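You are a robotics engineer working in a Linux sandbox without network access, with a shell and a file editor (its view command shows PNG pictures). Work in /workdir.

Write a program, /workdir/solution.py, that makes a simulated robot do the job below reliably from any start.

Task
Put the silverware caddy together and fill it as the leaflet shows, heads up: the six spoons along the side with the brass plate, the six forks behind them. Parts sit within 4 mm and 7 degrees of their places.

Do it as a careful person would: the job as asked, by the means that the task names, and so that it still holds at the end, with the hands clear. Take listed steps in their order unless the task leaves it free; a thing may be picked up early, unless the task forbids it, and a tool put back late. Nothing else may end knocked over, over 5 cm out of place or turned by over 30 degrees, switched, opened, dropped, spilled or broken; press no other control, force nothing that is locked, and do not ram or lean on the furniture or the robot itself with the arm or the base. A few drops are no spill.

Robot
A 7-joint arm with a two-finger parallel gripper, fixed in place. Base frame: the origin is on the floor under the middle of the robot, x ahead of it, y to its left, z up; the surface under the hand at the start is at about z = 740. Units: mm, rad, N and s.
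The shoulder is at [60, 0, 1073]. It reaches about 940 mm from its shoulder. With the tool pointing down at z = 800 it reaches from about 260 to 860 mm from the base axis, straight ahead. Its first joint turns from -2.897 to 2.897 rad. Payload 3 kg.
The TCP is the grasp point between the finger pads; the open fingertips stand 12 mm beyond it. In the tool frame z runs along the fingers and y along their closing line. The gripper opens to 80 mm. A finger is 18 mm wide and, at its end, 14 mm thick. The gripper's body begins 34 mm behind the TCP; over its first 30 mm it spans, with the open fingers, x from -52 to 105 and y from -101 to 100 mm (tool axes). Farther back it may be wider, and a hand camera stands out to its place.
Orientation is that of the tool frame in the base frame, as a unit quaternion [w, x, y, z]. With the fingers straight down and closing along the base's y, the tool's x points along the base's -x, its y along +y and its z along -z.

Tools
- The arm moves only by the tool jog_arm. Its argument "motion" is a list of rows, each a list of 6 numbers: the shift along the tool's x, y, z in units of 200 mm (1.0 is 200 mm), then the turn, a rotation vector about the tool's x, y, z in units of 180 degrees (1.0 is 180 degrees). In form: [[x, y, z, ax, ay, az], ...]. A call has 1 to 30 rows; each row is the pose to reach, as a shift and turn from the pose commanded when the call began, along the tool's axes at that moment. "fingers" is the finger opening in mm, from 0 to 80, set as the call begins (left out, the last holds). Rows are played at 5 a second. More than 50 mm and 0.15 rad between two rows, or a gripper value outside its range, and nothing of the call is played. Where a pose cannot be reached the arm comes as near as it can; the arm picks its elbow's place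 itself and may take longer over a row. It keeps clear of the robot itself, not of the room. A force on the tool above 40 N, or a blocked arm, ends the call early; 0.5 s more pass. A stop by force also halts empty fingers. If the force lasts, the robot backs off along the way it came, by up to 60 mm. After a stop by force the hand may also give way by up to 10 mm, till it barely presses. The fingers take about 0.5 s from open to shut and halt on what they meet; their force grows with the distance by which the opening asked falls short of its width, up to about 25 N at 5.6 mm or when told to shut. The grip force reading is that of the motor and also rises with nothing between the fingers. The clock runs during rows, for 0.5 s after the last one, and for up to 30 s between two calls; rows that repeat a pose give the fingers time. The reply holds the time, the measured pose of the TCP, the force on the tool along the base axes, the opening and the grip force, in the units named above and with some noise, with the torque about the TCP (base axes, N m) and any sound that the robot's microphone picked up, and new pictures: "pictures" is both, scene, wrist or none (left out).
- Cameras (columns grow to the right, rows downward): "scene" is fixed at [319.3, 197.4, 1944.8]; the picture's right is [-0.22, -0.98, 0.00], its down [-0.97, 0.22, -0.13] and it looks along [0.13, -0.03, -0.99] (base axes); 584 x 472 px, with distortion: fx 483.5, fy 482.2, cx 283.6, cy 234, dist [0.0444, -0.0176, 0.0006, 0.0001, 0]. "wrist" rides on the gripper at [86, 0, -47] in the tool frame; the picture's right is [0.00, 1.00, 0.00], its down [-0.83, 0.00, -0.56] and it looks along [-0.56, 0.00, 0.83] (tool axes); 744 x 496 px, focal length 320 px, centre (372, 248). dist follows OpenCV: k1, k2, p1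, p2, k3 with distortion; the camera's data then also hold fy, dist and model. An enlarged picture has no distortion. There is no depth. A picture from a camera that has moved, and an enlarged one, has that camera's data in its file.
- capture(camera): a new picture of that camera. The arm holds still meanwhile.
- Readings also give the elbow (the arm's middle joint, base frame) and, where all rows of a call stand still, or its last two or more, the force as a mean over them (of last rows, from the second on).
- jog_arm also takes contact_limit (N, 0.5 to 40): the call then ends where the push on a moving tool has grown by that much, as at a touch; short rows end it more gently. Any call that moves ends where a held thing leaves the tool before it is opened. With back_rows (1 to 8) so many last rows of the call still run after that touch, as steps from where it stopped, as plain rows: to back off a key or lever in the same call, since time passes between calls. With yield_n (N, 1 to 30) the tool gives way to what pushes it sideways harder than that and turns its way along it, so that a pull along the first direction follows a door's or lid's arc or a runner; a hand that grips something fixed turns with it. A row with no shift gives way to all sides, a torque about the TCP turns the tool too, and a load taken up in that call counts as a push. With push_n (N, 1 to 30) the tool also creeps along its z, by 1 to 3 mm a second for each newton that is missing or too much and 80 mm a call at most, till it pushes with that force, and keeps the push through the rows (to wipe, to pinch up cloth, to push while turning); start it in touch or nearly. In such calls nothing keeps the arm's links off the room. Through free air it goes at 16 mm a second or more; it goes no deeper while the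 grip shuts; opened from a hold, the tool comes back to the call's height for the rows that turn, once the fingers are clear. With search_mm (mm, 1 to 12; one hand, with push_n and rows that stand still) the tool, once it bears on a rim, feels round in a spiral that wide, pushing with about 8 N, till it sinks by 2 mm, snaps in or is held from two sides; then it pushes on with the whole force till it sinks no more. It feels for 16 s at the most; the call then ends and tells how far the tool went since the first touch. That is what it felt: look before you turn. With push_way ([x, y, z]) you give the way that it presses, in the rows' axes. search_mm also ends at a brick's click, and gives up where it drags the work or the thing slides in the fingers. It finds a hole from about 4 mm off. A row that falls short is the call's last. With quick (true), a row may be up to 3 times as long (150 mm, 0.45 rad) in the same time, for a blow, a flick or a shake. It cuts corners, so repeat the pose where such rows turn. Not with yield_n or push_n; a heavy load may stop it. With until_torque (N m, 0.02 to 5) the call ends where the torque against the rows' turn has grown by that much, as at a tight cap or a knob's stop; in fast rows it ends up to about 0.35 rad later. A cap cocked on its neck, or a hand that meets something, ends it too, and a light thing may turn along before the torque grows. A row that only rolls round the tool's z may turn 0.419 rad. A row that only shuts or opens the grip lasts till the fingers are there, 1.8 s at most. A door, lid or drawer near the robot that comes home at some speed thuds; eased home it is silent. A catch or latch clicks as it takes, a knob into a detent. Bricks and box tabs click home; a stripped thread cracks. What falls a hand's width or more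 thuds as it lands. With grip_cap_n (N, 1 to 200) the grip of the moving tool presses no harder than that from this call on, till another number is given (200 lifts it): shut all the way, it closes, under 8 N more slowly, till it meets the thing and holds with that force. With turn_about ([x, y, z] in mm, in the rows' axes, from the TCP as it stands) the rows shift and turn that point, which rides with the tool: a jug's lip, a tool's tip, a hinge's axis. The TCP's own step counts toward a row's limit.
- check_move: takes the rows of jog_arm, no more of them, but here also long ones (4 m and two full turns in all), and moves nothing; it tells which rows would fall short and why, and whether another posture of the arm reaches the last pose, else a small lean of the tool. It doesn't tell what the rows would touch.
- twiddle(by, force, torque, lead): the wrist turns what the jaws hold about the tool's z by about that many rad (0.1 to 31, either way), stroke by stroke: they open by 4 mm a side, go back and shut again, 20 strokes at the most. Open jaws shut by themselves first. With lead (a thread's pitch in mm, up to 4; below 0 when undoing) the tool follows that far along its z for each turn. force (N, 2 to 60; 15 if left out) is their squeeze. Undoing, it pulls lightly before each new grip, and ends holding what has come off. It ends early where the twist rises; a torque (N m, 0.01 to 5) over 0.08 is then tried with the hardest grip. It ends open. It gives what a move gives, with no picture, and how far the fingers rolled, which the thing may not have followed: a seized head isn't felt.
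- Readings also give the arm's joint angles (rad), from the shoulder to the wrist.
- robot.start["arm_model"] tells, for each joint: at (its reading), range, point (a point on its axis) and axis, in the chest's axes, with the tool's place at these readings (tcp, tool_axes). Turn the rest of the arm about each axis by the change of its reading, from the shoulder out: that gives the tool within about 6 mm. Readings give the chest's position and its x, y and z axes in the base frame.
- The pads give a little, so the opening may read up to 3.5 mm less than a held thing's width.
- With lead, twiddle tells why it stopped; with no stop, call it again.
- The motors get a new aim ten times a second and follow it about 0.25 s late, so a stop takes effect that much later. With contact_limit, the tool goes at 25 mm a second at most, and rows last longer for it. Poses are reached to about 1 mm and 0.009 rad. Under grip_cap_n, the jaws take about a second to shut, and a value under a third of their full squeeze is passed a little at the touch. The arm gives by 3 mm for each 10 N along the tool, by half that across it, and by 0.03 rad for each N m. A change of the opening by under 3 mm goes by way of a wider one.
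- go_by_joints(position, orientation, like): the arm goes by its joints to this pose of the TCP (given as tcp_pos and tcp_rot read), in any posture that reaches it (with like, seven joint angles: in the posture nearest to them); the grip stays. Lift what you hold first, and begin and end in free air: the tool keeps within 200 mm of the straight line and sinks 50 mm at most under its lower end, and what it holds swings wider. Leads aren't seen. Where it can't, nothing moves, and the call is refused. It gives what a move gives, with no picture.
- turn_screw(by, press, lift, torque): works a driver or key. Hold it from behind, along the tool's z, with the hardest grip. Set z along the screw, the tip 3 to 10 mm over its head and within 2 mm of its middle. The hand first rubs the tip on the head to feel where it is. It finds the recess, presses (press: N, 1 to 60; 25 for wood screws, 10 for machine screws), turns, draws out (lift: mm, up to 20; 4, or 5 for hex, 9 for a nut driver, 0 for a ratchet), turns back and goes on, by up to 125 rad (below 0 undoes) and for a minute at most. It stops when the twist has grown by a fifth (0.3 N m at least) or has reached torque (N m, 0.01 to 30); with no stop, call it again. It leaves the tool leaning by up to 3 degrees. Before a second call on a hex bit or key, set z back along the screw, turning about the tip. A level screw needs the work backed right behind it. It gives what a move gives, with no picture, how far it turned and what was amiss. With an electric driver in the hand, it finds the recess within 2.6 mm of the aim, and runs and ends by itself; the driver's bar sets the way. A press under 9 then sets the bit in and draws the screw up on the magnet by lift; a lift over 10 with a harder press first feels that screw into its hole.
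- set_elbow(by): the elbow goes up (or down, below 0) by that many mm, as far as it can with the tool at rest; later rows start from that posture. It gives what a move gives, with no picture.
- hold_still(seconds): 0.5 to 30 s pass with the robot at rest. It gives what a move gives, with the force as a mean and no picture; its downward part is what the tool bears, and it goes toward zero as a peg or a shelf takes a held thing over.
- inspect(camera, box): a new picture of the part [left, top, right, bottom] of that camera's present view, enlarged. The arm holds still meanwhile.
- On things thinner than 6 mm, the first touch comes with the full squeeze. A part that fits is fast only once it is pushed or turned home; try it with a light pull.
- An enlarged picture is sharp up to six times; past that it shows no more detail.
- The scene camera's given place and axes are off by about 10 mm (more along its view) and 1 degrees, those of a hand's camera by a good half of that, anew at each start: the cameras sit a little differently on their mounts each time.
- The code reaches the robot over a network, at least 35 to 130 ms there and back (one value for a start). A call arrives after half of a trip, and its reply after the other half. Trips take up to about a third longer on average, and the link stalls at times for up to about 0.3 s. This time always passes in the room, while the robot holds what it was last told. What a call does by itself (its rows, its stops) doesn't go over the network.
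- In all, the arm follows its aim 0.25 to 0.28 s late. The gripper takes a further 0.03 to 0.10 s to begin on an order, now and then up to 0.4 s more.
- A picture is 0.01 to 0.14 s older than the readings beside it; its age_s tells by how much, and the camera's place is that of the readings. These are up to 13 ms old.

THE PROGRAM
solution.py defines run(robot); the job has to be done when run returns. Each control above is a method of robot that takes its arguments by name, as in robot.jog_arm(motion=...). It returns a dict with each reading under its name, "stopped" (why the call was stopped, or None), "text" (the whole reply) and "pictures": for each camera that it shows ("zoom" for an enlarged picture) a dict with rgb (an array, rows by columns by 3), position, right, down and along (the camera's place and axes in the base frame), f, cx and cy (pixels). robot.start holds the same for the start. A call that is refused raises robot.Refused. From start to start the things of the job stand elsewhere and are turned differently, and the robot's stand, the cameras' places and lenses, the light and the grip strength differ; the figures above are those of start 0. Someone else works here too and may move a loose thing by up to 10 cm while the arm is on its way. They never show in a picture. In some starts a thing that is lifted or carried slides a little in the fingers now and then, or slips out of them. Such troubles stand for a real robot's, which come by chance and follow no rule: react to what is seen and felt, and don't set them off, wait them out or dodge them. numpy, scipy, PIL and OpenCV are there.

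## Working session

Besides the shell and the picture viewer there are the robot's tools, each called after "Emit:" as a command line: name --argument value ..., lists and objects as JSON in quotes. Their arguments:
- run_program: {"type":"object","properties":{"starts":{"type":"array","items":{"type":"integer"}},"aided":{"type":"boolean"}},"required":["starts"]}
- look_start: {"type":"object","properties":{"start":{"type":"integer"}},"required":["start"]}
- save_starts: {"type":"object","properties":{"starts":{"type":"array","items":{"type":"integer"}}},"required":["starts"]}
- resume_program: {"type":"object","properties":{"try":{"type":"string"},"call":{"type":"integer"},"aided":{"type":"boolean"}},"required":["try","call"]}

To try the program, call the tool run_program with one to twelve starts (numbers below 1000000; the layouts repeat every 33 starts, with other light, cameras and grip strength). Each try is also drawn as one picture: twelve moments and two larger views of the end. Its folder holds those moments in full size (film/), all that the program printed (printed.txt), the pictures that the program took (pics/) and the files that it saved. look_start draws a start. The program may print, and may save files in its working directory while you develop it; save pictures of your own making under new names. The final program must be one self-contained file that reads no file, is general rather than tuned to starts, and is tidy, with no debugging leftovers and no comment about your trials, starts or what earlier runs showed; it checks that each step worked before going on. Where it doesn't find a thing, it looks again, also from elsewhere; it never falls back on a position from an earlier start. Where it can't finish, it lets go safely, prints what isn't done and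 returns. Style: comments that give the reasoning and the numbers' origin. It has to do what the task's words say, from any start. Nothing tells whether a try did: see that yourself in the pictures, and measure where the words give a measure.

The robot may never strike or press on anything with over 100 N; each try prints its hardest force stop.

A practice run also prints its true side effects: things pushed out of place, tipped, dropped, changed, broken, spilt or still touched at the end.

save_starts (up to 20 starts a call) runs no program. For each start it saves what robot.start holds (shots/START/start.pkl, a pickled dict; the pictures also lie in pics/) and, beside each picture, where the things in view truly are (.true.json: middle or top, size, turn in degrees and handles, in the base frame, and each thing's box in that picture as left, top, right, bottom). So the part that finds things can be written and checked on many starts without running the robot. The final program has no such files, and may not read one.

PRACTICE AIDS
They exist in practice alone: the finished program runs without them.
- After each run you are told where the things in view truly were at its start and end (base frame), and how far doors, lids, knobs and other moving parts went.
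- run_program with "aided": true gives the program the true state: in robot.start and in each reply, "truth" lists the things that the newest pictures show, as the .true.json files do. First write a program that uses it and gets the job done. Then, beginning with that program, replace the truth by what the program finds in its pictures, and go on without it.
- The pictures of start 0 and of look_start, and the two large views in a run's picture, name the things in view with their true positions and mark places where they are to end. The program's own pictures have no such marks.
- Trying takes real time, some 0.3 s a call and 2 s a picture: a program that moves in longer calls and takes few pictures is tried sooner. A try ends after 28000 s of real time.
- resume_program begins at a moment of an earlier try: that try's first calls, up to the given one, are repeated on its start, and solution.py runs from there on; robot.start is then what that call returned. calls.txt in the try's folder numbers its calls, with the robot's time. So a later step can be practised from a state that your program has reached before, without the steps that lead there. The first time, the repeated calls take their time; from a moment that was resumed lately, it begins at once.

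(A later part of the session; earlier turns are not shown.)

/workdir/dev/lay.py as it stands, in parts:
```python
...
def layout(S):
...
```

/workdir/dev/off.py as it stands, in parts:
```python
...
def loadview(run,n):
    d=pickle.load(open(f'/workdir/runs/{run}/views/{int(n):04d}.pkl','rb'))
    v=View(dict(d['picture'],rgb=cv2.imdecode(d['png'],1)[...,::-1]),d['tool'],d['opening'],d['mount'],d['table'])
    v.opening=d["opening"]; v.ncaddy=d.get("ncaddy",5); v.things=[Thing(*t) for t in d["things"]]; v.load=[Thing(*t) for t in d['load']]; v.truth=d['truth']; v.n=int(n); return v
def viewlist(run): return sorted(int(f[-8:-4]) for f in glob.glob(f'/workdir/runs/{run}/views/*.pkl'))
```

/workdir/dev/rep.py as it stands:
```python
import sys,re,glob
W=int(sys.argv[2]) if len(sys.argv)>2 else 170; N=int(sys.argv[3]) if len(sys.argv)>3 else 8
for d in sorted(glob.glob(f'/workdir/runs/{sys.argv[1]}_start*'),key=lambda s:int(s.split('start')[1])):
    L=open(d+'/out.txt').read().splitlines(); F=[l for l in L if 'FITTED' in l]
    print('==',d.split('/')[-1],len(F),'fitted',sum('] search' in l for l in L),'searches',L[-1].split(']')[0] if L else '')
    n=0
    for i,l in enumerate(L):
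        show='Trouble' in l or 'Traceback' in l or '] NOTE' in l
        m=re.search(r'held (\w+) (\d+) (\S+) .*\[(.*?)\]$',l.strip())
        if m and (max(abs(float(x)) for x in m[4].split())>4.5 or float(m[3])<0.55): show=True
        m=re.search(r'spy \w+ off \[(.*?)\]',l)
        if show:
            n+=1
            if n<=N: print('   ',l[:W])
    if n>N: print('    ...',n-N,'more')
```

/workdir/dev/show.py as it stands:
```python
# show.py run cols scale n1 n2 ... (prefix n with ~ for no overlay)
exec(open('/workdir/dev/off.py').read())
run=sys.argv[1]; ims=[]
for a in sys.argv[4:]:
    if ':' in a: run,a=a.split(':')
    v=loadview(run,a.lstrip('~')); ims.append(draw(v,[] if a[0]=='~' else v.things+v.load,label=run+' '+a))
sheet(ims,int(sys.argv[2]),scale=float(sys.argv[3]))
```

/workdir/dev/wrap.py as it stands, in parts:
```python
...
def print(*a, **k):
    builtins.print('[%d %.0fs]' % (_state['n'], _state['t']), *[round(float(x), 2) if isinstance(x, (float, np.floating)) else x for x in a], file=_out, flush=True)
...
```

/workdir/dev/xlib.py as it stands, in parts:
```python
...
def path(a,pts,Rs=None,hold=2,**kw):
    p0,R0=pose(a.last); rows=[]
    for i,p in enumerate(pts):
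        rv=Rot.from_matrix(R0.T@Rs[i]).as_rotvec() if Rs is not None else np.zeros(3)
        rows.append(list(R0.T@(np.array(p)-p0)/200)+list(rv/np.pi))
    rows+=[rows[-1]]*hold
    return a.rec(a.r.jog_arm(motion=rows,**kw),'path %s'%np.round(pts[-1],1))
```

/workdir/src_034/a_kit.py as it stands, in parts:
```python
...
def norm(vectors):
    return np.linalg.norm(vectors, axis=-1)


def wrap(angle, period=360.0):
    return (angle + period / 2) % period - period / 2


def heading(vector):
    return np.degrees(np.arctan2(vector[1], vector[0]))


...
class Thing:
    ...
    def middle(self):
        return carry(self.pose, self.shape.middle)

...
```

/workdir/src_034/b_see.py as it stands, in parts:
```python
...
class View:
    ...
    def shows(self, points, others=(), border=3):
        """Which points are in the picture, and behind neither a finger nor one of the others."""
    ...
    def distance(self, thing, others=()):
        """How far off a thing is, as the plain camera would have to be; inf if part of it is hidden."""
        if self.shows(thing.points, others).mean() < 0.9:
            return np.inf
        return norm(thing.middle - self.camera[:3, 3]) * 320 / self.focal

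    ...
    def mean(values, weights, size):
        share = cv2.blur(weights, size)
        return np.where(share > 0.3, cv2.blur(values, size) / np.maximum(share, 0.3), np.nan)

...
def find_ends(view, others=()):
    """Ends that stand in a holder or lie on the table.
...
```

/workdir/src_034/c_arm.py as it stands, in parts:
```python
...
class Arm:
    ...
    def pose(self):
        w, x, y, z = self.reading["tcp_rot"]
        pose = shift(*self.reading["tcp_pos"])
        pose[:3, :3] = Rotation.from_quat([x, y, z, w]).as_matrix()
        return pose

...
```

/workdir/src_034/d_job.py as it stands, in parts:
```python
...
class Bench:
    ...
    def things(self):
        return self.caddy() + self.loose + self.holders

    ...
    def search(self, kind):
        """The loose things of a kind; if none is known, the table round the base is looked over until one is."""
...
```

Emit:
run_program --starts '[132,133,134,135,136,137,138,139,140,141,142,143]' --aided true

```text
start 132: the program ran to its end; ended at 224 s after 87 calls; force stops 0; side effects: none; picture: runs/035_start132/film.png
truly, at the start (base frame, mm): slate caddy base middle [610.0, 129.0, 753.0], turned -89.0 degrees; pine tree end middle [462.0, 240.0, 813.0], turned -109.0 degrees; pine tree end middle [461.0, 51.0, 813.0], turned -100.0 degrees; caddy rail middle [597.0, 332.0, 746.0], turned 0.0 degrees; caddy rail middle [576.0, -80.0, 746.0], turned 2.0 degrees; bistro fork middle [539.0, 383.0, 747.0], turned -91.0 degrees; bistro fork middle [541.0, 435.0, 747.0], turned -88.0 degrees; bistro fork middle [547.0, 478.0, 747.0], turned -90.0 degrees; bistro fork middle [535.0, 521.0, 747.0], turned -92.0 degrees; bistro fork middle [526.0, 570.0, 747.0], turned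 -89.0 degrees; bistro fork middle [662.0, 651.0, 747.0], turned -84.0 degrees; bistro spoon middle [532.0, -150.0, 747.0], turned -92.0 degrees; bistro spoon middle [538.0, -193.0, 747.0], turned -88.0 degrees; bistro spoon middle [544.0, -242.0, 747.0], turned -90.0 degrees; bistro spoon middle [526.0, -291.0, 747.0], turned -90.0 degrees; bistro spoon middle [538.0, -334.0, 747.0], turned -88.0 degrees
truly, at the end (base frame, mm): slate caddy base middle [610.0, 129.0, 753.0], turned -89.0 degrees; pine tree end middle [608.0, 276.0, 818.0], turned -179.0 degrees; pine tree end middle [612.0, -18.0, 818.0], turned -179.0 degrees; caddy rail middle [644.0, 130.0, 824.0], turned 91.0 degrees; caddy rail middle [576.0, 129.0, 824.0], turned 91.0 degrees; bistro fork middle [539.0, 383.0, 747.0], turned -91.0 degrees; bistro fork middle [541.0, 435.0, 747.0], turned -88.0 degrees; bistro fork middle [547.0, 478.0, 747.0], turned -90.0 degrees; bistro fork middle [535.0, 521.0, 747.0], turned -92.0 degrees; bistro fork middle [526.0, 570.0, 747.0], turned -89.0 degrees; bistro fork middle [662.0, 651.0, 747.0], turned -84.0 degrees; bistro spoon middle [532.0, -150.0, 747.0], turned -92.0 degrees; bistro spoon middle [538.0, -193.0, 747.0], turned -88.0 degrees; bistro spoon middle [544.0, -242.0, 747.0], turned -90.0 degrees; bistro spoon middle [526.0, -291.0, 747.0], turned -90.0 degrees; bistro spoon middle [538.0, -334.0, 747.0], turned -88.0 degrees
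left: [] t 223.7

start 133: the program ran to its end; ended at 197 s after 78 calls; force stops 0; side effects: none; picture: runs/035_start133/film.png
truly, at the start (base frame, mm): slate caddy base middle [483.0, 418.0, 753.0], turned -45.0 degrees; pine tree end middle [307.0, 408.0, 813.0], turned -50.0 degrees; pine tree end middle [395.0, 299.0, 813.0], turned -28.0 degrees; caddy rail middle [295.0, 544.0, 746.0], turned 45.0 degrees; caddy rail middle [593.0, 251.0, 746.0], turned 45.0 degrees; bistro fork middle [227.0, 557.0, 747.0], turned -47.0 degrees; bistro fork middle [182.0, 582.0, 747.0], turned -45.0 degrees; bistro fork middle [155.0, 619.0, 747.0], turned -45.0 degrees; bistro fork middle [116.0, 640.0, 747.0], turned -46.0 degrees; bistro fork middle [85.0, 680.0, 747.0], turned -43.0 degrees; bistro fork middle [41.0, 758.0, 747.0], turned -41.0 degrees; bistro spoon middle [614.0, 201.0, 747.0], turned -45.0 degrees; bistro spoon middle [623.0, 138.0, 747.0], turned -43.0 degrees; bistro spoon middle [662.0, 108.0, 747.0], turned -45.0 degrees; bistro spoon middle [688.0, 64.0, 747.0], turned -46.0 degrees; bistro spoon middle [723.0, 39.0, 747.0], turned -43.0 degrees
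truly, at the end (base frame, mm): slate caddy base middle [483.0, 418.0, 753.0], turned -45.0 degrees; pine tree end middle [380.0, 522.0, 818.0], turned -135.0 degrees; pine tree end middle [587.0, 314.0, 818.0], turned 45.0 degrees; caddy rail middle [459.0, 394.0, 824.0], turned 135.0 degrees; caddy rail middle [508.0, 443.0, 824.0], turned 135.0 degrees; bistro fork middle [227.0, 557.0, 747.0], turned -47.0 degrees; bistro fork middle [182.0, 582.0, 747.0], turned -45.0 degrees; bistro fork middle [155.0, 619.0, 747.0], turned -45.0 degrees; bistro fork middle [116.0, 640.0, 747.0], turned -46.0 degrees; bistro fork middle [85.0, 680.0, 747.0], turned -43.0 degrees; bistro fork middle [41.0, 758.0, 747.0], turned -41.0 degrees; bistro spoon middle [614.0, 201.0, 747.0], turned -45.0 degrees; bistro spoon middle [623.0, 138.0, 747.0], turned -43.0 degrees; bistro spoon middle [662.0, 108.0, 747.0], turned -45.0 degrees; bistro spoon middle [688.0, 64.0, 747.0], turned -46.0 degrees; bistro spoon middle [723.0, 39.0, 747.0], turned -43.0 degrees
left: [] t 196.6

start 134: the program ran to its end; ended at 346 s after 105 calls; force stops 0; side effects: none; picture: runs/035_start134/film.png
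truly, at the start (base frame, mm): slate caddy base middle [560.0, 534.0, 753.0], turned -46.0 degrees; pine tree end middle [429.0, 474.0, 813.0], turned -78.0 degrees; pine tree end middle [482.0, 344.0, 813.0], turned -73.0 degrees; caddy rail middle [353.0, 616.0, 746.0], turned 45.0 degrees; caddy rail middle [673.0, 344.0, 746.0], turned 48.0 degrees; bistro fork middle [295.0, 628.0, 747.0], turned -49.0 degrees; bistro fork middle [280.0, 681.0, 747.0], turned -44.0 degrees; bistro fork middle [225.0, 689.0, 747.0], turned -45.0 degrees; bistro fork middle [193.0, 719.0, 747.0], turned -47.0 degrees; bistro fork middle [156.0, 751.0, 747.0], turned -43.0 degrees; bistro fork middle [99.0, 808.0, 747.0], turned -40.0 degrees; bistro spoon middle [656.0, 234.0, 747.0], turned -46.0 degrees; bistro spoon middle [694.0, 209.0, 747.0], turned -43.0 degrees; bistro spoon middle [733.0, 179.0, 747.0], turned -45.0 degrees; bistro spoon middle [759.0, 135.0, 747.0], turned -46.0 degrees; bistro spoon middle [793.0, 110.0, 747.0], turned -43.0 degrees
truly, at the end (base frame, mm): slate caddy base middle [560.0, 534.0, 753.0], turned -46.0 degrees; pine tree end middle [429.0, 474.0, 813.0], turned -78.0 degrees; pine tree end middle [482.0, 344.0, 813.0], turned -73.0 degrees; caddy rail middle [353.0, 616.0, 746.0], turned 45.0 degrees; caddy rail middle [673.0, 344.0, 746.0], turned 48.0 degrees; bistro fork middle [295.0, 628.0, 747.0], turned -49.0 degrees; bistro fork middle [280.0, 681.0, 747.0], turned -44.0 degrees; bistro fork middle [225.0, 689.0, 747.0], turned -45.0 degrees; bistro fork middle [193.0, 719.0, 747.0], turned -47.0 degrees; bistro fork middle [156.0, 751.0, 747.0], turned -43.0 degrees; bistro fork middle [99.0, 808.0, 747.0], turned -40.0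 degrees; bistro spoon middle [656.0, 234.0, 747.0], turned -46.0 degrees; bistro spoon middle [694.0, 209.0, 747.0], turned -43.0 degrees; bistro spoon middle [733.0, 179.0, 747.0], turned -45.0 degrees; bistro spoon middle [759.0, 135.0, 747.0], turned -46.0 degrees; bistro spoon middle [793.0, 110.0, 747.0], turned -43.0 degrees
left: [('end', -147.0, 0.0), ('end', 147.0, 0.0), ('rail', 0.0, 34.0), ('rail', 0.0, -34.0)] t 346.2

start 135: the program ran to its end; ended at 207 s after 82 calls; force stops 0; side effects: none; picture: runs/035_start135/film.png
truly, at the start (base frame, mm): slate caddy base middle [487.0, 501.0, 753.0], turned -44.0 degrees; pine tree end middle [313.0, 489.0, 813.0], turned -17.0 degrees; pine tree end middle [470.0, 346.0, 813.0], turned -35.0 degrees; caddy rail middle [308.0, 630.0, 746.0], turned 45.0 degrees; caddy rail middle [603.0, 326.0, 746.0], turned 44.0 degrees; bistro fork middle [236.0, 625.0, 747.0], turned -44.0 degrees; bistro fork middle [181.0, 655.0, 747.0], turned -43.0 degrees; bistro fork middle [155.0, 689.0, 747.0], turned -45.0 degrees; bistro fork middle [116.0, 711.0, 747.0], turned -47.0 degrees; bistro fork middle [115.0, 774.0, 747.0], turned -45.0 degrees; bistro fork middle [27.0, 807.0, 747.0], turned -26.0 degrees; bistro spoon middle [589.0, 235.0, 747.0], turned -47.0 degrees; bistro spoon middle [623.0, 209.0, 747.0], turned -43.0 degrees; bistro spoon middle [662.0, 178.0, 747.0], turned -45.0 degrees; bistro spoon middle [688.0, 135.0, 747.0], turned -47.0 degrees; bistro spoon middle [723.0, 109.0, 747.0], turned -43.0 degrees
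truly, at the end (base frame, mm): slate caddy base middle [487.0, 501.0, 753.0], turned -44.0 degrees; pine tree end middle [380.0, 603.0, 818.0], turned -134.0 degrees; pine tree end middle [593.0, 399.0, 818.0], turned -134.0 degrees; caddy rail middle [463.0, 477.0, 824.0], turned 136.0 degrees; caddy rail middle [510.0, 527.0, 824.0], turned 136.0 degrees; bistro fork middle [236.0, 625.0, 747.0], turned -44.0 degrees; bistro fork middle [181.0, 655.0, 747.0], turned -43.0 degrees; bistro fork middle [155.0, 689.0, 747.0], turned -45.0 degrees; bistro fork middle [116.0, 711.0, 747.0], turned -47.0 degrees; bistro fork middle [115.0, 774.0, 747.0], turned -45.0 degrees; bistro fork middle [27.0, 807.0, 747.0], turned -26.0 degrees; bistro spoon middle [589.0, 235.0, 747.0], turned -47.0 degrees; bistro spoon middle [623.0, 209.0, 747.0], turned -43.0 degrees; bistro spoon middle [662.0, 178.0, 747.0], turned -45.0 degrees; bistro spoon middle [688.0, 135.0, 747.0], turned -47.0 degrees; bistro spoon middle [723.0, 109.0, 747.0], turned -43.0 degrees
left: [] t 207.3

start 136: the program ran to its end; ended at 212 s after 77 calls; force stops 0; side effects: none; picture: runs/035_start136/film.png
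truly, at the start (base frame, mm): slate caddy base middle [532.0, 483.0, 753.0], turned -45.0 degrees; pine tree end middle [323.0, 457.0, 813.0], turned -58.0 degrees; pine tree end middle [487.0, 289.0, 813.0], turned -52.0 degrees; caddy rail middle [329.0, 586.0, 746.0], turned 45.0 degrees; caddy rail middle [635.0, 307.0, 746.0], turned 46.0 degrees; bistro fork middle [246.0, 585.0, 747.0], turned -43.0 degrees; bistro fork middle [216.0, 620.0, 747.0], turned -43.0 degrees; bistro fork middle [190.0, 654.0, 747.0], turned -45.0 degrees; bistro fork middle [152.0, 676.0, 747.0], turned -46.0 degrees; bistro fork middle [103.0, 692.0, 747.0], turned -43.0 degrees; bistro fork middle [118.0, 811.0, 747.0], turned -47.0 degrees; bistro spoon middle [619.0, 207.0, 747.0], turned -40.0 degrees; bistro spoon middle [658.0, 174.0, 747.0], turned -43.0 degrees; bistro spoon middle [697.0, 143.0, 747.0], turned -45.0 degrees; bistro spoon middle [724.0, 100.0, 747.0], turned -46.0 degrees; bistro spoon middle [758.0, 74.0, 747.0], turned -43.0 degrees
truly, at the end (base frame, mm): slate caddy base middle [532.0, 483.0, 753.0], turned -45.0 degrees; pine tree end middle [428.0, 587.0, 818.0], turned -135.0 degrees; pine tree end middle [635.0, 379.0, 818.0], turned -135.0 degrees; caddy rail middle [508.0, 459.0, 824.0], turned 135.0 degrees; caddy rail middle [556.0, 507.0, 824.0], turned 135.0 degrees; bistro fork middle [246.0, 585.0, 747.0], turned -43.0 degrees; bistro fork middle [216.0, 620.0, 747.0], turned -43.0 degrees; bistro fork middle [190.0, 654.0, 747.0], turned -45.0 degrees; bistro fork middle [152.0, 676.0, 747.0], turned -46.0 degrees; bistro fork middle [103.0, 692.0, 747.0], turned -43.0 degrees; bistro fork middle [118.0, 811.0, 747.0], turned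 -47.0 degrees; bistro spoon middle [619.0, 207.0, 747.0], turned -40.0 degrees; bistro spoon middle [658.0, 174.0, 747.0], turned -43.0 degrees; bistro spoon middle [697.0, 143.0, 747.0], turned -45.0 degrees; bistro spoon middle [724.0, 100.0, 747.0], turned -46.0 degrees; bistro spoon middle [758.0, 74.0, 747.0], turned -43.0 degrees
left: [] t 212.4

start 137: the program ran to its end; ended at 226 s after 98 calls; force stops 0; side effects: none; picture: runs/035_start137/film.png
truly, at the start (base frame, mm): slate caddy base middle [553.0, 515.0, 753.0], turned -51.0 degrees; pine tree end middle [393.0, 492.0, 813.0], turned -46.0 degrees; pine tree end middle [491.0, 366.0, 813.0], turned -75.0 degrees; caddy rail middle [352.0, 620.0, 746.0], turned 45.0 degrees; caddy rail middle [667.0, 320.0, 746.0], turned 46.0 degrees; bistro fork middle [286.0, 631.0, 747.0], turned -45.0 degrees; bistro fork middle [251.0, 655.0, 747.0], turned -43.0 degrees; bistro fork middle [225.0, 689.0, 747.0], turned -45.0 degrees; bistro fork middle [173.0, 702.0, 747.0], turned -44.0 degrees; bistro fork middle [156.0, 751.0, 747.0], turned -43.0 degrees; bistro fork middle [102.0, 792.0, 747.0], turned -50.0 degrees; bistro spoon middle [659.0, 235.0, 747.0], turned -46.0 degrees; bistro spoon middle [694.0, 209.0, 747.0], turned -43.0 degrees; bistro spoon middle [733.0, 179.0, 747.0], turned -45.0 degrees; bistro spoon middle [759.0, 135.0, 747.0], turned -46.0 degrees; bistro spoon middle [793.0, 110.0, 747.0], turned -43.0 degrees
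truly, at the end (base frame, mm): slate caddy base middle [553.0, 515.0, 753.0], turned -51.0 degrees; pine tree end middle [460.0, 629.0, 818.0], turned -140.0 degrees; pine tree end middle [647.0, 402.0, 818.0], turned -141.0 degrees; caddy rail middle [527.0, 494.0, 824.0], turned 129.0 degrees; caddy rail middle [580.0, 538.0, 824.0], turned 130.0 degrees; bistro fork middle [286.0, 631.0, 747.0], turned -45.0 degrees; bistro fork middle [251.0, 655.0, 747.0], turned -43.0 degrees; bistro fork middle [225.0, 689.0, 747.0], turned -45.0 degrees; bistro fork middle [173.0, 702.0, 747.0], turned -44.0 degrees; bistro fork middle [156.0, 751.0, 747.0], turned -43.0 degrees; bistro fork middle [102.0, 792.0, 747.0], turned -50.0 degrees; bistro spoon middle [659.0, 235.0, 747.0], turned -46.0 degrees; bistro spoon middle [694.0, 209.0, 747.0], turned -43.0 degrees; bistro spoon middle [733.0, 179.0, 747.0], turned -45.0 degrees; bistro spoon middle [759.0, 135.0, 747.0], turned -46.0 degrees; bistro spoon middle [793.0, 110.0, 747.0], turned -43.0 degrees
left: [] t 225.9

start 138: the program ran to its end; ended at 220 s after 84 calls; force stops 0; side effects: none; picture: runs/035_start138/film.png
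truly, at the start (base frame, mm): slate caddy base middle [416.0, 521.0, 753.0], turned -16.0 degrees; pine tree end middle [248.0, 413.0, 813.0], turned -19.0 degrees; pine tree end middle [346.0, 324.0, 813.0], turned -36.0 degrees; caddy rail middle [223.0, 622.0, 746.0], turned 45.0 degrees; caddy rail middle [521.0, 316.0, 746.0], turned 44.0 degrees; bistro fork middle [162.0, 624.0, 747.0], turned -45.0 degrees; bistro fork middle [124.0, 659.0, 747.0], turned -41.0 degrees; bistro fork middle [72.0, 678.0, 747.0], turned -45.0 degrees; bistro fork middle [45.0, 711.0, 747.0], turned -46.0 degrees; bistro fork middle [14.0, 751.0, 747.0], turned -43.0 degrees; bistro fork middle [18.0, 836.0, 747.0], turned -54.0 degrees; bistro spoon middle [518.0, 235.0, 747.0], turned -46.0 degrees; bistro spoon middle [552.0, 209.0, 747.0], turned -43.0 degrees; bistro spoon middle [591.0, 179.0, 747.0], turned -45.0 degrees; bistro spoon middle [618.0, 135.0, 747.0], turned -46.0 degrees; bistro spoon middle [652.0, 109.0, 747.0], turned -43.0 degrees
truly, at the end (base frame, mm): slate caddy base middle [416.0, 521.0, 753.0], turned -16.0 degrees; pine tree end middle [275.0, 562.0, 818.0], turned -106.0 degrees; pine tree end middle [557.0, 480.0, 818.0], turned -106.0 degrees; caddy rail middle [426.0, 553.0, 824.0], turned 164.0 degrees; caddy rail middle [407.0, 489.0, 824.0], turned 164.0 degrees; bistro fork middle [162.0, 624.0, 747.0], turned -45.0 degrees; bistro fork middle [124.0, 659.0, 747.0], turned -41.0 degrees; bistro fork middle [72.0, 678.0, 747.0], turned -45.0 degrees; bistro fork middle [45.0, 711.0, 747.0], turned -46.0 degrees; bistro fork middle [14.0, 751.0, 747.0], turned -43.0 degrees; bistro fork middle [18.0, 836.0, 747.0], turned -54.0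 degrees; bistro spoon middle [518.0, 235.0, 747.0], turned -46.0 degrees; bistro spoon middle [552.0, 209.0, 747.0], turned -43.0 degrees; bistro spoon middle [591.0, 179.0, 747.0], turned -45.0 degrees; bistro spoon middle [618.0, 135.0, 747.0], turned -46.0 degrees; bistro spoon middle [652.0, 109.0, 747.0], turned -43.0 degrees
left: [] t 219.7

start 139: the program ran to its end; ended at 201 s after 74 calls; force stops 0; side effects: none; picture: runs/035_start139/film.png
truly, at the start (base frame, mm): slate caddy base middle [533.0, 499.0, 753.0], turned -43.0 degrees; pine tree end middle [363.0, 477.0, 813.0], turned -60.0 degrees; pine tree end middle [501.0, 316.0, 813.0], turned -58.0 degrees; caddy rail middle [358.0, 624.0, 746.0], turned 44.0 degrees; caddy rail middle [668.0, 333.0, 746.0], turned 44.0 degrees; bistro fork middle [282.0, 616.0, 747.0], turned -46.0 degrees; bistro fork middle [251.0, 655.0, 747.0], turned -43.0 degrees; bistro fork middle [225.0, 689.0, 747.0], turned -45.0 degrees; bistro fork middle [187.0, 711.0, 747.0], turned -46.0 degrees; bistro fork middle [156.0, 751.0, 747.0], turned -43.0 degrees; bistro fork middle [114.0, 822.0, 747.0], turned -29.0 degrees; bistro spoon middle [659.0, 235.0, 747.0], turned -46.0 degrees; bistro spoon middle [694.0, 209.0, 747.0], turned -43.0 degrees; bistro spoon middle [733.0, 179.0, 747.0], turned -45.0 degrees; bistro spoon middle [759.0, 135.0, 747.0], turned -46.0 degrees; bistro spoon middle [793.0, 110.0, 747.0], turned -43.0 degrees
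truly, at the end (base frame, mm): slate caddy base middle [533.0, 499.0, 753.0], turned -43.0 degrees; pine tree end middle [424.0, 599.0, 818.0], turned -132.0 degrees; pine tree end middle [641.0, 400.0, 818.0], turned -133.0 degrees; caddy rail middle [555.0, 525.0, 824.0], turned 138.0 degrees; caddy rail middle [510.0, 473.0, 824.0], turned 137.0 degrees; bistro fork middle [282.0, 616.0, 747.0], turned -46.0 degrees; bistro fork middle [251.0, 655.0, 747.0], turned -43.0 degrees; bistro fork middle [225.0, 689.0, 747.0], turned -45.0 degrees; bistro fork middle [187.0, 711.0, 747.0], turned -46.0 degrees; bistro fork middle [156.0, 751.0, 747.0], turned -43.0 degrees; bistro fork middle [114.0, 822.0, 747.0], turned -29.0 degrees; bistro spoon middle [659.0, 235.0, 747.0], turned -46.0 degrees; bistro spoon middle [694.0, 209.0, 747.0], turned -43.0 degrees; bistro spoon middle [733.0, 179.0, 747.0], turned -45.0 degrees; bistro spoon middle [759.0, 135.0, 747.0], turned -46.0 degrees; bistro spoon middle [793.0, 110.0, 747.0], turned -43.0 degrees
left: [] t 200.8

start 140: the program ran to its end; ended at 205 s after 84 calls; force stops 0; side effects: none; picture: runs/035_start140/film.png
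truly, at the start (base frame, mm): slate caddy base middle [538.0, 498.0, 753.0], turned -46.0 degrees; pine tree end middle [363.0, 421.0, 813.0], turned -40.0 degrees; pine tree end middle [514.0, 328.0, 813.0], turned -51.0 degrees; caddy rail middle [361.0, 611.0, 746.0], turned 48.0 degrees; caddy rail middle [664.0, 322.0, 746.0], turned 45.0 degrees; bistro fork middle [275.0, 607.0, 747.0], turned -50.0 degrees; bistro fork middle [251.0, 655.0, 747.0], turned -43.0 degrees; bistro fork middle [226.0, 689.0, 747.0], turned -45.0 degrees; bistro fork middle [187.0, 711.0, 747.0], turned -47.0 degrees; bistro fork middle [177.0, 770.0, 747.0], turned -46.0 degrees; bistro fork middle [91.0, 813.0, 747.0], turned -58.0 degrees; bistro spoon middle [651.0, 238.0, 747.0], turned -46.0 degrees; bistro spoon middle [690.0, 205.0, 747.0], turned -44.0 degrees; bistro spoon middle [733.0, 178.0, 747.0], turned -45.0 degrees; bistro spoon middle [759.0, 135.0, 747.0], turned -47.0 degrees; bistro spoon middle [793.0, 109.0, 747.0], turned -43.0 degrees
truly, at the end (base frame, mm): slate caddy base middle [538.0, 498.0, 753.0], turned -46.0 degrees; pine tree end middle [640.0, 391.0, 818.0], turned -136.0 degrees; pine tree end middle [436.0, 603.0, 818.0], turned -136.0 degrees; caddy rail middle [562.0, 521.0, 824.0], turned 134.0 degrees; caddy rail middle [514.0, 474.0, 824.0], turned 134.0 degrees; bistro fork middle [275.0, 607.0, 747.0], turned -50.0 degrees; bistro fork middle [251.0, 655.0, 747.0], turned -43.0 degrees; bistro fork middle [226.0, 689.0, 747.0], turned -45.0 degrees; bistro fork middle [187.0, 711.0, 747.0], turned -47.0 degrees; bistro fork middle [177.0, 770.0, 747.0], turned -46.0 degrees; bistro fork middle [91.0, 813.0, 747.0], turned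 -58.0 degrees; bistro spoon middle [651.0, 238.0, 747.0], turned -46.0 degrees; bistro spoon middle [690.0, 205.0, 747.0], turned -44.0 degrees; bistro spoon middle [733.0, 178.0, 747.0], turned -45.0 degrees; bistro spoon middle [759.0, 135.0, 747.0], turned -47.0 degrees; bistro spoon middle [793.0, 109.0, 747.0], turned -43.0 degrees
left: [] t 204.6

start 141: the program ran to its end; ended at 204 s after 72 calls; force stops 0; side effects: none; picture: runs/035_start141/film.png
truly, at the start (base frame, mm): slate caddy base middle [441.0, 484.0, 753.0], turned -51.0 degrees; pine tree end middle [267.0, 453.0, 813.0], turned -69.0 degrees; pine tree end middle [391.0, 292.0, 813.0], turned -10.0 degrees; caddy rail middle [258.0, 586.0, 746.0], turned 45.0 degrees; caddy rail middle [556.0, 293.0, 746.0], turned 49.0 degrees; bistro fork middle [179.0, 579.0, 747.0], turned -43.0 degrees; bistro fork middle [147.0, 623.0, 747.0], turned -44.0 degrees; bistro fork middle [120.0, 654.0, 747.0], turned -45.0 degrees; bistro fork middle [66.0, 662.0, 747.0], turned -47.0 degrees; bistro fork middle [50.0, 715.0, 747.0], turned -43.0 degrees; bistro fork middle [65.0, 824.0, 747.0], turned -40.0 degrees; bistro spoon middle [553.0, 199.0, 747.0], turned -47.0 degrees; bistro spoon middle [587.0, 174.0, 747.0], turned -43.0 degrees; bistro spoon middle [627.0, 143.0, 747.0], turned -45.0 degrees; bistro spoon middle [653.0, 100.0, 747.0], turned -47.0 degrees; bistro spoon middle [687.0, 74.0, 747.0], turned -43.0 degrees
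truly, at the end (base frame, mm): slate caddy base middle [441.0, 484.0, 753.0], turned -51.0 degrees; pine tree end middle [348.0, 597.0, 818.0], turned -140.0 degrees; pine tree end middle [534.0, 370.0, 818.0], turned 39.0 degrees; caddy rail middle [467.0, 505.0, 824.0], turned 129.0 degrees; caddy rail middle [415.0, 462.0, 824.0], turned 130.0 degrees; bistro fork middle [179.0, 579.0, 747.0], turned -43.0 degrees; bistro fork middle [147.0, 623.0, 747.0], turned -44.0 degrees; bistro fork middle [120.0, 654.0, 747.0], turned -45.0 degrees; bistro fork middle [66.0, 662.0, 747.0], turned -47.0 degrees; bistro fork middle [50.0, 715.0, 747.0], turned -43.0 degrees; bistro fork middle [65.0, 824.0, 747.0], turned -40.0 degrees; bistro spoon middle [553.0, 199.0, 747.0], turned -47.0 degrees; bistro spoon middle [587.0, 174.0, 747.0], turned -43.0 degrees; bistro spoon middle [627.0, 143.0, 747.0], turned -45.0 degrees; bistro spoon middle [653.0, 100.0, 747.0], turned -47.0 degrees; bistro spoon middle [687.0, 74.0, 747.0], turned -43.0 degrees
left: [] t 203.8

start 142: the program ran to its end; ended at 186 s after 67 calls; force stops 0; side effects: none; picture: runs/035_start142/film.png
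truly, at the start (base frame, mm): slate caddy base middle [465.0, 563.0, 753.0], turned -53.0 degrees; pine tree end middle [271.0, 523.0, 813.0], turned -54.0 degrees; pine tree end middle [325.0, 381.0, 813.0], turned -12.0 degrees; caddy rail middle [222.0, 622.0, 746.0], turned 46.0 degrees; caddy rail middle [519.0, 313.0, 746.0], turned 46.0 degrees; bistro fork middle [133.0, 614.0, 747.0], turned -47.0 degrees; bistro fork middle [110.0, 655.0, 747.0], turned -43.0 degrees; bistro fork middle [84.0, 689.0, 747.0], turned -45.0 degrees; bistro fork middle [46.0, 711.0, 747.0], turned -47.0 degrees; bistro fork middle [14.0, 751.0, 747.0], turned -43.0 degrees; bistro fork middle [2.0, 842.0, 747.0], turned -57.0 degrees; bistro spoon middle [518.0, 235.0, 747.0], turned -47.0 degrees; bistro spoon middle [552.0, 209.0, 747.0], turned -43.0 degrees; bistro spoon middle [591.0, 178.0, 747.0], turned -45.0 degrees; bistro spoon middle [618.0, 135.0, 747.0], turned -47.0 degrees; bistro spoon middle [652.0, 109.0, 747.0], turned -43.0 degrees
truly, at the end (base frame, mm): slate caddy base middle [465.0, 563.0, 753.0], turned -53.0 degrees; pine tree end middle [376.0, 680.0, 818.0], turned -143.0 degrees; pine tree end middle [554.0, 446.0, 818.0], turned 37.0 degrees; caddy rail middle [492.0, 584.0, 824.0], turned 127.0 degrees; caddy rail middle [437.0, 543.0, 824.0], turned 128.0 degrees; bistro fork middle [133.0, 614.0, 747.0], turned -47.0 degrees; bistro fork middle [110.0, 655.0, 747.0], turned -43.0 degrees; bistro fork middle [84.0, 689.0, 747.0], turned -45.0 degrees; bistro fork middle [46.0, 711.0, 747.0], turned -47.0 degrees; bistro fork middle [14.0, 751.0, 747.0], turned -43.0 degrees; bistro fork middle [2.0, 842.0, 747.0], turned -57.0 degrees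; bistro spoon middle [518.0, 235.0, 747.0], turned -47.0 degrees; bistro spoon middle [552.0, 209.0, 747.0], turned -43.0 degrees; bistro spoon middle [591.0, 178.0, 747.0], turned -45.0 degrees; bistro spoon middle [618.0, 135.0, 747.0], turned -47.0 degrees; bistro spoon middle [652.0, 109.0, 747.0], turned -43.0 degrees
left: [] t 186.3

start 143: the program ran to its end; ended at 212 s after 77 calls; force stops 0; side effects: none; picture: runs/035_start143/film.png
truly, at the start (base frame, mm): slate caddy base middle [450.0, 409.0, 753.0], turned 150.0 degrees; pine tree end middle [252.0, 344.0, 813.0], turned -59.0 degrees; pine tree end middle [399.0, 244.0, 813.0], turned -38.0 degrees; caddy rail middle [310.0, 567.0, 746.0], turned 45.0 degrees; caddy rail middle [570.0, 224.0, 746.0], turned 43.0 degrees; bistro fork middle [186.0, 520.0, 747.0], turned -47.0 degrees; bistro fork middle [145.0, 549.0, 747.0], turned -43.0 degrees; bistro fork middle [119.0, 583.0, 747.0], turned -45.0 degrees; bistro fork middle [87.0, 611.0, 747.0], turned -44.0 degrees; bistro fork middle [37.0, 631.0, 747.0], turned -43.0 degrees; bistro fork middle [56.0, 752.0, 747.0], turned -42.0 degrees; bistro spoon middle [553.0, 129.0, 747.0], turned -46.0 degrees; bistro spoon middle [587.0, 103.0, 747.0], turned -43.0 degrees; bistro spoon middle [627.0, 72.0, 747.0], turned -45.0 degrees; bistro spoon middle [653.0, 29.0, 747.0], turned -46.0 degrees; bistro spoon middle [687.0, 3.0, 747.0], turned -43.0 degrees
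truly, at the end (base frame, mm): slate caddy base middle [450.0, 409.0, 753.0], turned 150.0 degrees; pine tree end middle [322.0, 482.0, 818.0], turned -120.0 degrees; pine tree end middle [578.0, 335.0, 818.0], turned -119.0 degrees; caddy rail middle [467.0, 438.0, 824.0], turned 150.0 degrees; caddy rail middle [434.0, 379.0, 824.0], turned 150.0 degrees; bistro fork middle [186.0, 520.0, 747.0], turned -47.0 degrees; bistro fork middle [145.0, 549.0, 747.0], turned -43.0 degrees; bistro fork middle [119.0, 583.0, 747.0], turned -45.0 degrees; bistro fork middle [87.0, 611.0, 747.0], turned -44.0 degrees; bistro fork middle [37.0, 631.0, 747.0], turned -43.0 degrees; bistro fork middle [56.0, 752.0, 747.0], turned -42.0 degrees; bistro spoon middle [553.0, 129.0, 747.0], turned -46.0 degrees; bistro spoon middle [587.0, 103.0, 747.0], turned -43.0 degrees; bistro spoon middle [627.0, 72.0, 747.0], turned -45.0 degrees; bistro spoon middle [653.0, 29.0, 747.0], turned -46.0 degrees; bistro spoon middle [687.0, 3.0, 747.0], turned -43.0 degrees
left: [] t 212.2
```

```bash
cd /workdir; python3 dev/rep.py 035
```

```text
== 035_start132 4 fitted 0 searches [87 224s
    [32 94s] held end 2 0.73 [-0.78 -0.19 12.32] [-0.19  0.37  0.11] [-0.2   0.12 12.31]
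    [35 98s] Trouble: the end slid down between the fingers.
== 035_start133 4 fitted 0 searches [78 197s
== 035_start134 0 fitted 0 searches [105 346s
    [17 68s] Trouble: the end is not where it was.
    [29 106s] Trouble: the end is not where it was.
    [42 149s] Trouble: the end is not where it was.
    [55 196s] Trouble: the end is not where it was.
    [67 231s] Trouble: the end is not where it was.
    [79 271s] Trouble: the end is not where it was.
    [91 303s] Trouble: the end is not where it was.
    [102 337s] Trouble: the end is not where it was.
== 035_start135 4 fitted 0 searches [82 207s
== 035_start136 4 fitted 0 searches [77 212s
== 035_start137 4 fitted 0 searches [98 226s
== 035_start138 4 fitted 0 searches [84 220s
== 035_start139 4 fitted 0 searches [74 201s
== 035_start140 4 fitted 0 searches [84 205s
== 035_start141 4 fitted 0 searches [72 204s
== 035_start142 4 fitted 0 searches [67 186s
== 035_start143 4 fitted 0 searches [77 212s
```

```bash
cd /workdir; head -12 runs/035_start134/out.txt; python3 dev/show.py 035_start134 3 0.7 $(ls runs/035_start134/views | sed -n 7,15p | sed 's/.pkl//;s/^0*//')
```

```text
[8 34s] calib 0.94 0.88 [559.82 534.21 766.  ] 133.99
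[8 34s] brass [0.97 0.17]
[11 44s] table 0.2
[12 45s] lacking -29.67 ('rail', 0.0, 34.0)
[17 68s] Trouble: the end is not where it was.
[18 72s]    truth [('end', [429.0, 474.0, 813.0], -78.0, 0), ('end', [482.0, 344.0, 813.0], -73.0, 0)] tcp [387.9 487.6 979.3]
[24 84s] base 0.94 [0.26 0.64 0.  ]
[24 84s] lacking -29.67 ('rail', 0.0, 34.0)
[29 106s] Trouble: the end is not where it was.
[30 109s]    truth [] tcp [ 678.5 -484.   915.5]
[37 127s] base 0.94 [0.28 0.28 0.  ]
[37 127s] lacking -29.67 ('rail', 0.0, 34.0)
```

View /workdir/dev/m.png

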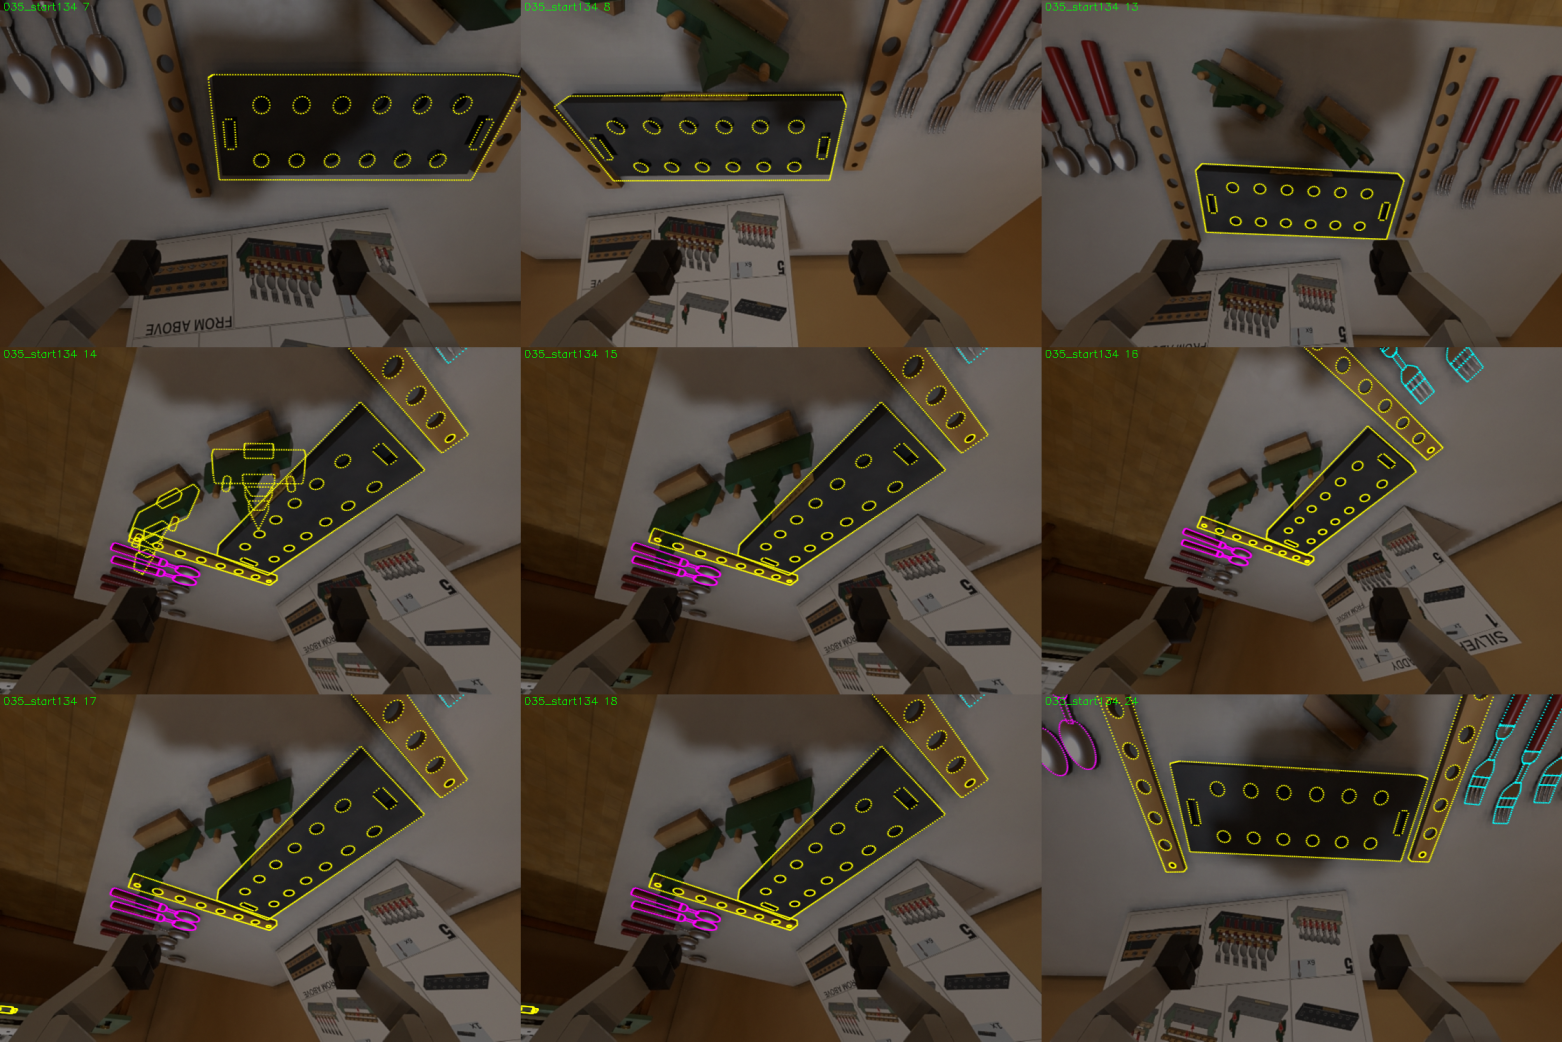

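```bash
cd /workdir; grep -v "^ *File\|^    " runs/012_start33/out.txt | tail -12 | cut -c1-200; tail -6 runs/012_start33/calls.txt | cut -c1-250; grep -h "spy" runs/035_start*/out.txt | awk '{print}' | python3 -c "
import sys,re
for l in sys.stdin:
    m=re.search(r'off \[(.*?)\]',l)
    if max(abs(float(x)) for x in m[1].split())>3.5: print(l,end='')
"; sed -n 14,34p runs/035_start132/out.txt | cut -c1-170; grep -c . runs/035_start137/out.txt; grep -n "last look\|choose" runs/035_start137/out.txt
```

```text
[72 179s] grasp rail 29.6 [0.14 0.2  0.4 ]
[74 186s] held 0.78 130 [ 0.18 -0.55 -0.41] [ 0.04 -0.56 -0.06]
[74 186s] track 0.97 68 [ 0.57 -0.02  0.  ] -0.19
[80 194s] rail stop [-0.45 -0.39  0.11] [ 0.4  -0.03  0.01] [0.05, 0.01, -0.02]
[83 201s] confirm ('rail', 0.0, -34.0) 0.86 402 [-0.29  1.06  0.14] [ 0.51 -0.1   0.07]
[83 201s] checkpoint
[84 205s] way (1, 28) [539.89 382.34 748.  ] False
[89 221s] grasp fork 14.2 [-0.22 -0.07  0.54]
[99 254s] grasp fork 23.4 [-0.09  0.03 -0.4 ]
[101 259s] Traceback (most recent call last):
<run_path>.Trouble: the move was stopped in row 3: the held thing left the tool

96 247.7 s jog_arm
97 249.0 s jog_arm
98 251.0 s jog_arm
99 254.0 s jog_arm
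100 258.1 s jog_arm
101 259.1 s jog_arm
[32 94s]    spy end off [-1.  1. 16.] tilt 0 0 yaw -100.0 79 w 11.7
[33 96s]    spy end off [-0.  1.  4.] tilt 0 0 yaw -100.0 79 w 11.7
[22 66s]    spy end off [ 0.  1. -4.] tilt 3 0 yaw -136.0 44 w 11.7
[26 74s] confirm ('end', -147.0, 0.0) 0.82 [-0.39  0.06  0.  ]
[26 74s] FITTED ('end', -147.0, 0.0) [('end', [608.0, 276.0, 818.0], -179.0, 0)] [607.82 275.77 818.5 ] -89.14 real 103 cpu 16
[27 78s] choose 4.86 [ 0.  0. 90.] 72.37 2.76
[28 86s] last look end 0.78 [-0.5   0.52 -0.  ]
[31 92s] grasp end 11.8 [ 0.69 -0.36  0.6 ]
[32 94s]    spy end off [-1.  1. 16.] tilt 0 0 yaw -100.0 79 w 11.7
[32 94s] held end 2 0.73 [-0.78 -0.19 12.32] [-0.19  0.37  0.11] [-0.2   0.12 12.31]
[33 96s]    spy end off [-0.  1.  4.] tilt 0 0 yaw -100.0 79 w 11.7
[35 98s] Trouble: the end slid down between the fingers.
[36 99s]    truth [('end', [461.0, 51.0, 813.0], -100.0, 0)] tcp [461.5  50.1 897.2]
[42 110s] base 0.91 [-0.46  0.25  0.  ]
[43 113s] choose 4.86 [ 0.  0. 90.] 72.16 2.76
[44 121s] last look end 0.95 [-0.55 -0.11  0.  ]
[47 128s] grasp end 11.5 [1.13 0.79 0.3 ]
[48 129s]    spy end off [ 0. -0. -1.] tilt 1 0 yaw -100.0 79 w 11.5
[48 129s] held end 2 0.9 [-1.43  0.26  2.32] [0.37 0.93 0.68] [ 0.04 -0.3   2.29]
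[49 133s]    spy end off [-0.  0. -0.] tilt 0 0 yaw -179.0 1 w 11.5
[49 133s] held end 2 0.97 [ 0.98 -0.21 -1.01] [-0.47 -0.12  0.14] [ 0.79  0.53 -1.01]
[52 138s]    spy end off [ 0.  0. -0.] tilt 0 0 yaw -179.0 1 w 11.5
[52 138s] stop end -5.0 [-0.18 -0.32 -0.6 ] [-0.04, 0.01, 0.01]
[55 143s] confirm ('end', 147.0, 0.0) 0.83 [-0.57  0.13  0.  ]
55
5:[14 53s] choose 4.81 [ 0.  0. 90.] 78.56 -17.98
6:[15 62s] last look end 0.97 [-0.68  0.24  0.  ]
16:[31 91s] choose 4.88 [ 0.  0. 90.] 64.48 5.17
17:[32 99s] last look end 1.0 [-1.02  1.01  0.  ]
35:[67 146s] choose 3.76 [-55.    0.   14.5] 20.43 87.85
36:[68 157s] last look rail 0.92 [-0.19  0.11  0.  ]
45:[82 187s] choose 4.57 [-11.    0.   14.5] -20.26 83.92
46:[83 196s] last look rail 0.9 [ 0.32 -0.82  0.  ]
```

```bash
cd /workdir; cat > dev/t37.py <<'EOF'
__name__='x'
exec(open('/workdir/dev/lay.py').read())
import re,os,collections
part=int(sys.argv[1]); C=collections.Counter(); t0=time.time(); bad=[]; cpu=0
runs=[d for d in sorted(glob.glob('runs/02[458]_start*')+glob.glob('runs/03[1-9]_start*')) if os.path.exists(d+'/views')]
for d in runs[part::2]:
    run=d[5:]; S=int(run.split('start')[1])%33; out=open(d+'/out.txt').read()
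    if 'pull' in out: continue
    m=re.search(r'\[(\d+) \d+s\] table',out); g=re.search(r'\[(\d+) \d+s\] last look end',out)
    if not m: continue
    ends=[t for t in layout(S).loose if t.kind=='end']
    for n in viewlist(run):
        if not int(m[1])<n<(int(g[1]) if g else 45): continue
        v=loadview(run,n); base=v.things[:1]; c=time.time(); F=find_ends(v,base); cpu+=time.time()-c; C['views']+=1
        for e in ends:
            whole=v.distance(e,base+[o for o in ends if o is not e])<np.inf; part_=v.shows(e.points).mean()>.5
            near=[f for f in F if norm((f.middle-e.middle)[:2])<55]; k='whole' if whole else 'part' if part_ else 'out'
            if not near: r='missed'
            else:
                f=near[0]; err=norm(f.middle-e.middle); a=abs(wrap(heading(f.pose[:3,0])-heading(e.pose[:3,0]),180))
                r=('measured' if f.distance<np.inf else 'glimpsed')+(' lying' if f.pose[2,2]<.5 else '')+(' ok' if err<4 and a<4 else ' rough' if err<25 and a<25 else ' bad')
            C[k,r]+=1
            if k=='whole' and r!='measured ok' or r.startswith('measured') and not r.endswith('ok'): bad.append((run,n,k,r,near and (round(err),round(a),getattr(f,'scores',0))))
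        for f in F:
            if all(norm((f.middle-e.middle)[:2])>=55 for e in ends): C['false',f.distance<np.inf]+=1; bad.append((run,n,'false',f.middle.round()))
for k in sorted(C,key=str): print(k,C[k])
for b in bad: print(*b)
print('cpu per view',cpu/C['views'])
EOF
(python3 dev/t37.py 0 > /tmp/h1.txt 2>&1 &  python3 dev/t37.py 1 > /tmp/h2.txt 2>&1; wait); cut -c1-200 /tmp/h1.txt /tmp/h2.txt
```

```text
('false', False) 5
('out', 'missed') 23
('part', 'missed') 1
('whole', 'glimpsed bad') 4
('whole', 'glimpsed ok') 2
('whole', 'glimpsed rough') 14
('whole', 'measured ok') 36
('whole', 'missed') 12
views 46
024_start66 11 whole glimpsed bad (32, 1, array([0.61, 0.46, 0.45]))
024_start66 11 whole glimpsed rough (6, 0, array([0.94, 0.51, 0.53]))
024_start70 11 whole glimpsed rough (24, 12, array([0.85, 0.43, 0.42]))
025_start110 12 whole glimpsed rough (17, 1, array([0.51, 0.46, 0.45]))
025_start110 12 whole glimpsed rough (8, 2, array([0.96, 0.46, 0.48]))
025_start110 13 whole glimpsed bad (27, 1, array([0.34, 0.5 , 0.45]))
025_start68 13 whole glimpsed rough (16, 2, array([0.94, 0.47, 0.5 ]))
025_start73 11 whole missed []
025_start73 12 whole glimpsed ok (1, 0, array([0.79, 0.7 , 0.72]))
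025_start75 12 whole glimpsed rough (25, 1, array([0.62, 0.45, 0.42]))
025_start75 12 whole glimpsed rough (11, 0, array([0.97, 0.49, 0.49]))
035_start132 11 whole glimpsed bad (32, 1, array([0.58, 0.44, 0.44]))
035_start134 13 whole glimpsed rough (14, 22, array([0.91, 0.37, 0.34]))
035_start134 13 whole glimpsed rough (9, 3, array([0.84, 0.5 , 0.53]))
035_start134 14 whole missed []
035_start134 14 whole missed []
035_start134 15 whole missed []
035_start134 15 whole missed []
035_start134 16 whole missed []
035_start134 16 whole missed []
035_start134 16 false [ 1408. -1047.   746.]
035_start134 17 whole missed []
035_start134 17 whole missed []
035_start134 18 whole missed []
035_start134 18 whole missed []
035_start134 26 false [ 727. -944.  813.]
035_start134 27 false [ 725. -963.  813.]
035_start134 29 false [ 726. -950.  813.]
035_start134 30 false [ 728. -960.  813.]
035_start136 13 whole glimpsed rough (24, 12, array([0.74, 0.44, 0.39]))
035_start136 13 whole glimpsed rough (12, 2, array([0.89, 0.53, 0.56]))
035_start138 13 whole glimpsed rough (10, 1, array([0.9 , 0.42, 0.44]))
035_start138 13 whole glimpsed rough (3, 4, array([0.79, 0.49, 0.55]))
035_start140 11 whole missed []
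035_start142 11 whole glimpsed bad (29, 6, array([0.51, 0.43, 0.35]))
035_start142 11 whole glimpsed ok (3, 2, array([1.  , 0.48, 0.48]))
035_start142 12 whole glimpsed rough (17, 8, array([0.41, 0.5 , 0.44]))
cpu per view 0.4933861390404079
('part', 'glimpsed ok') 2
('whole', 'glimpsed bad') 3
('whole', 'glimpsed ok') 1
('whole', 'glimpsed rough') 15
('whole', 'measured ok') 46
('whole', 'missed') 1
views 34
024_start77 13 whole glimpsed rough (15, 11, array([0.72, 0.42, 0.42]))
024_start77 13 whole glimpsed rough (10, 2, array([0.87, 0.41, 0.43]))
024_start77 14 whole glimpsed bad (26, 1, array([0.45, 0.49, 0.45]))
025_start67 11 whole glimpsed rough (11, 10, array([0.93, 0.56, 0.58]))
025_start67 11 whole glimpsed rough (8, 2, array([0.82, 0.46, 0.47]))
025_start67 12 whole glimpsed rough (24, 8, array([0.84, 0.52, 0.59]))
025_start76 12 whole glimpsed bad (29, 6, array([0.5 , 0.42, 0.35]))
025_start76 12 whole glimpsed ok (2, 2, array([1.  , 0.47, 0.47]))
025_start76 13 whole glimpsed rough (19, 8, array([0.37, 0.5 , 0.52]))
028_start20 12 whole glimpsed rough (7, 0, array([0.97, 0.56, 0.59]))
031_start53 12 whole glimpsed rough (7, 0, array([0.97, 0.51, 0.53]))
035_start133 11 whole glimpsed rough (16, 0, array([0.91, 0.41, 0.43]))
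035_start133 11 whole missed []
035_start133 12 whole glimpsed rough (25, 8, array([0.27, 0.48, 0.46]))
035_start139 11 whole glimpsed rough (13, 0, array([0.85, 0.44, 0.49]))
035_start141 13 whole glimpsed bad (26, 11, array([0.63, 0.42, 0.39]))
035_start141 13 whole glimpsed rough (10, 0, array([0.95, 0.46, 0.45]))
035_start143 12 whole glimpsed rough (13, 1, array([0.75, 0.41, 0.42]))
035_start143 12 whole glimpsed rough (6, 2, array([0.9 , 0.57, 0.6 ]))
035_start143 13 whole glimpsed rough (25, 1, array([0.28, 0.57, 0.57]))
cpu per view 0.5963465816834393
```

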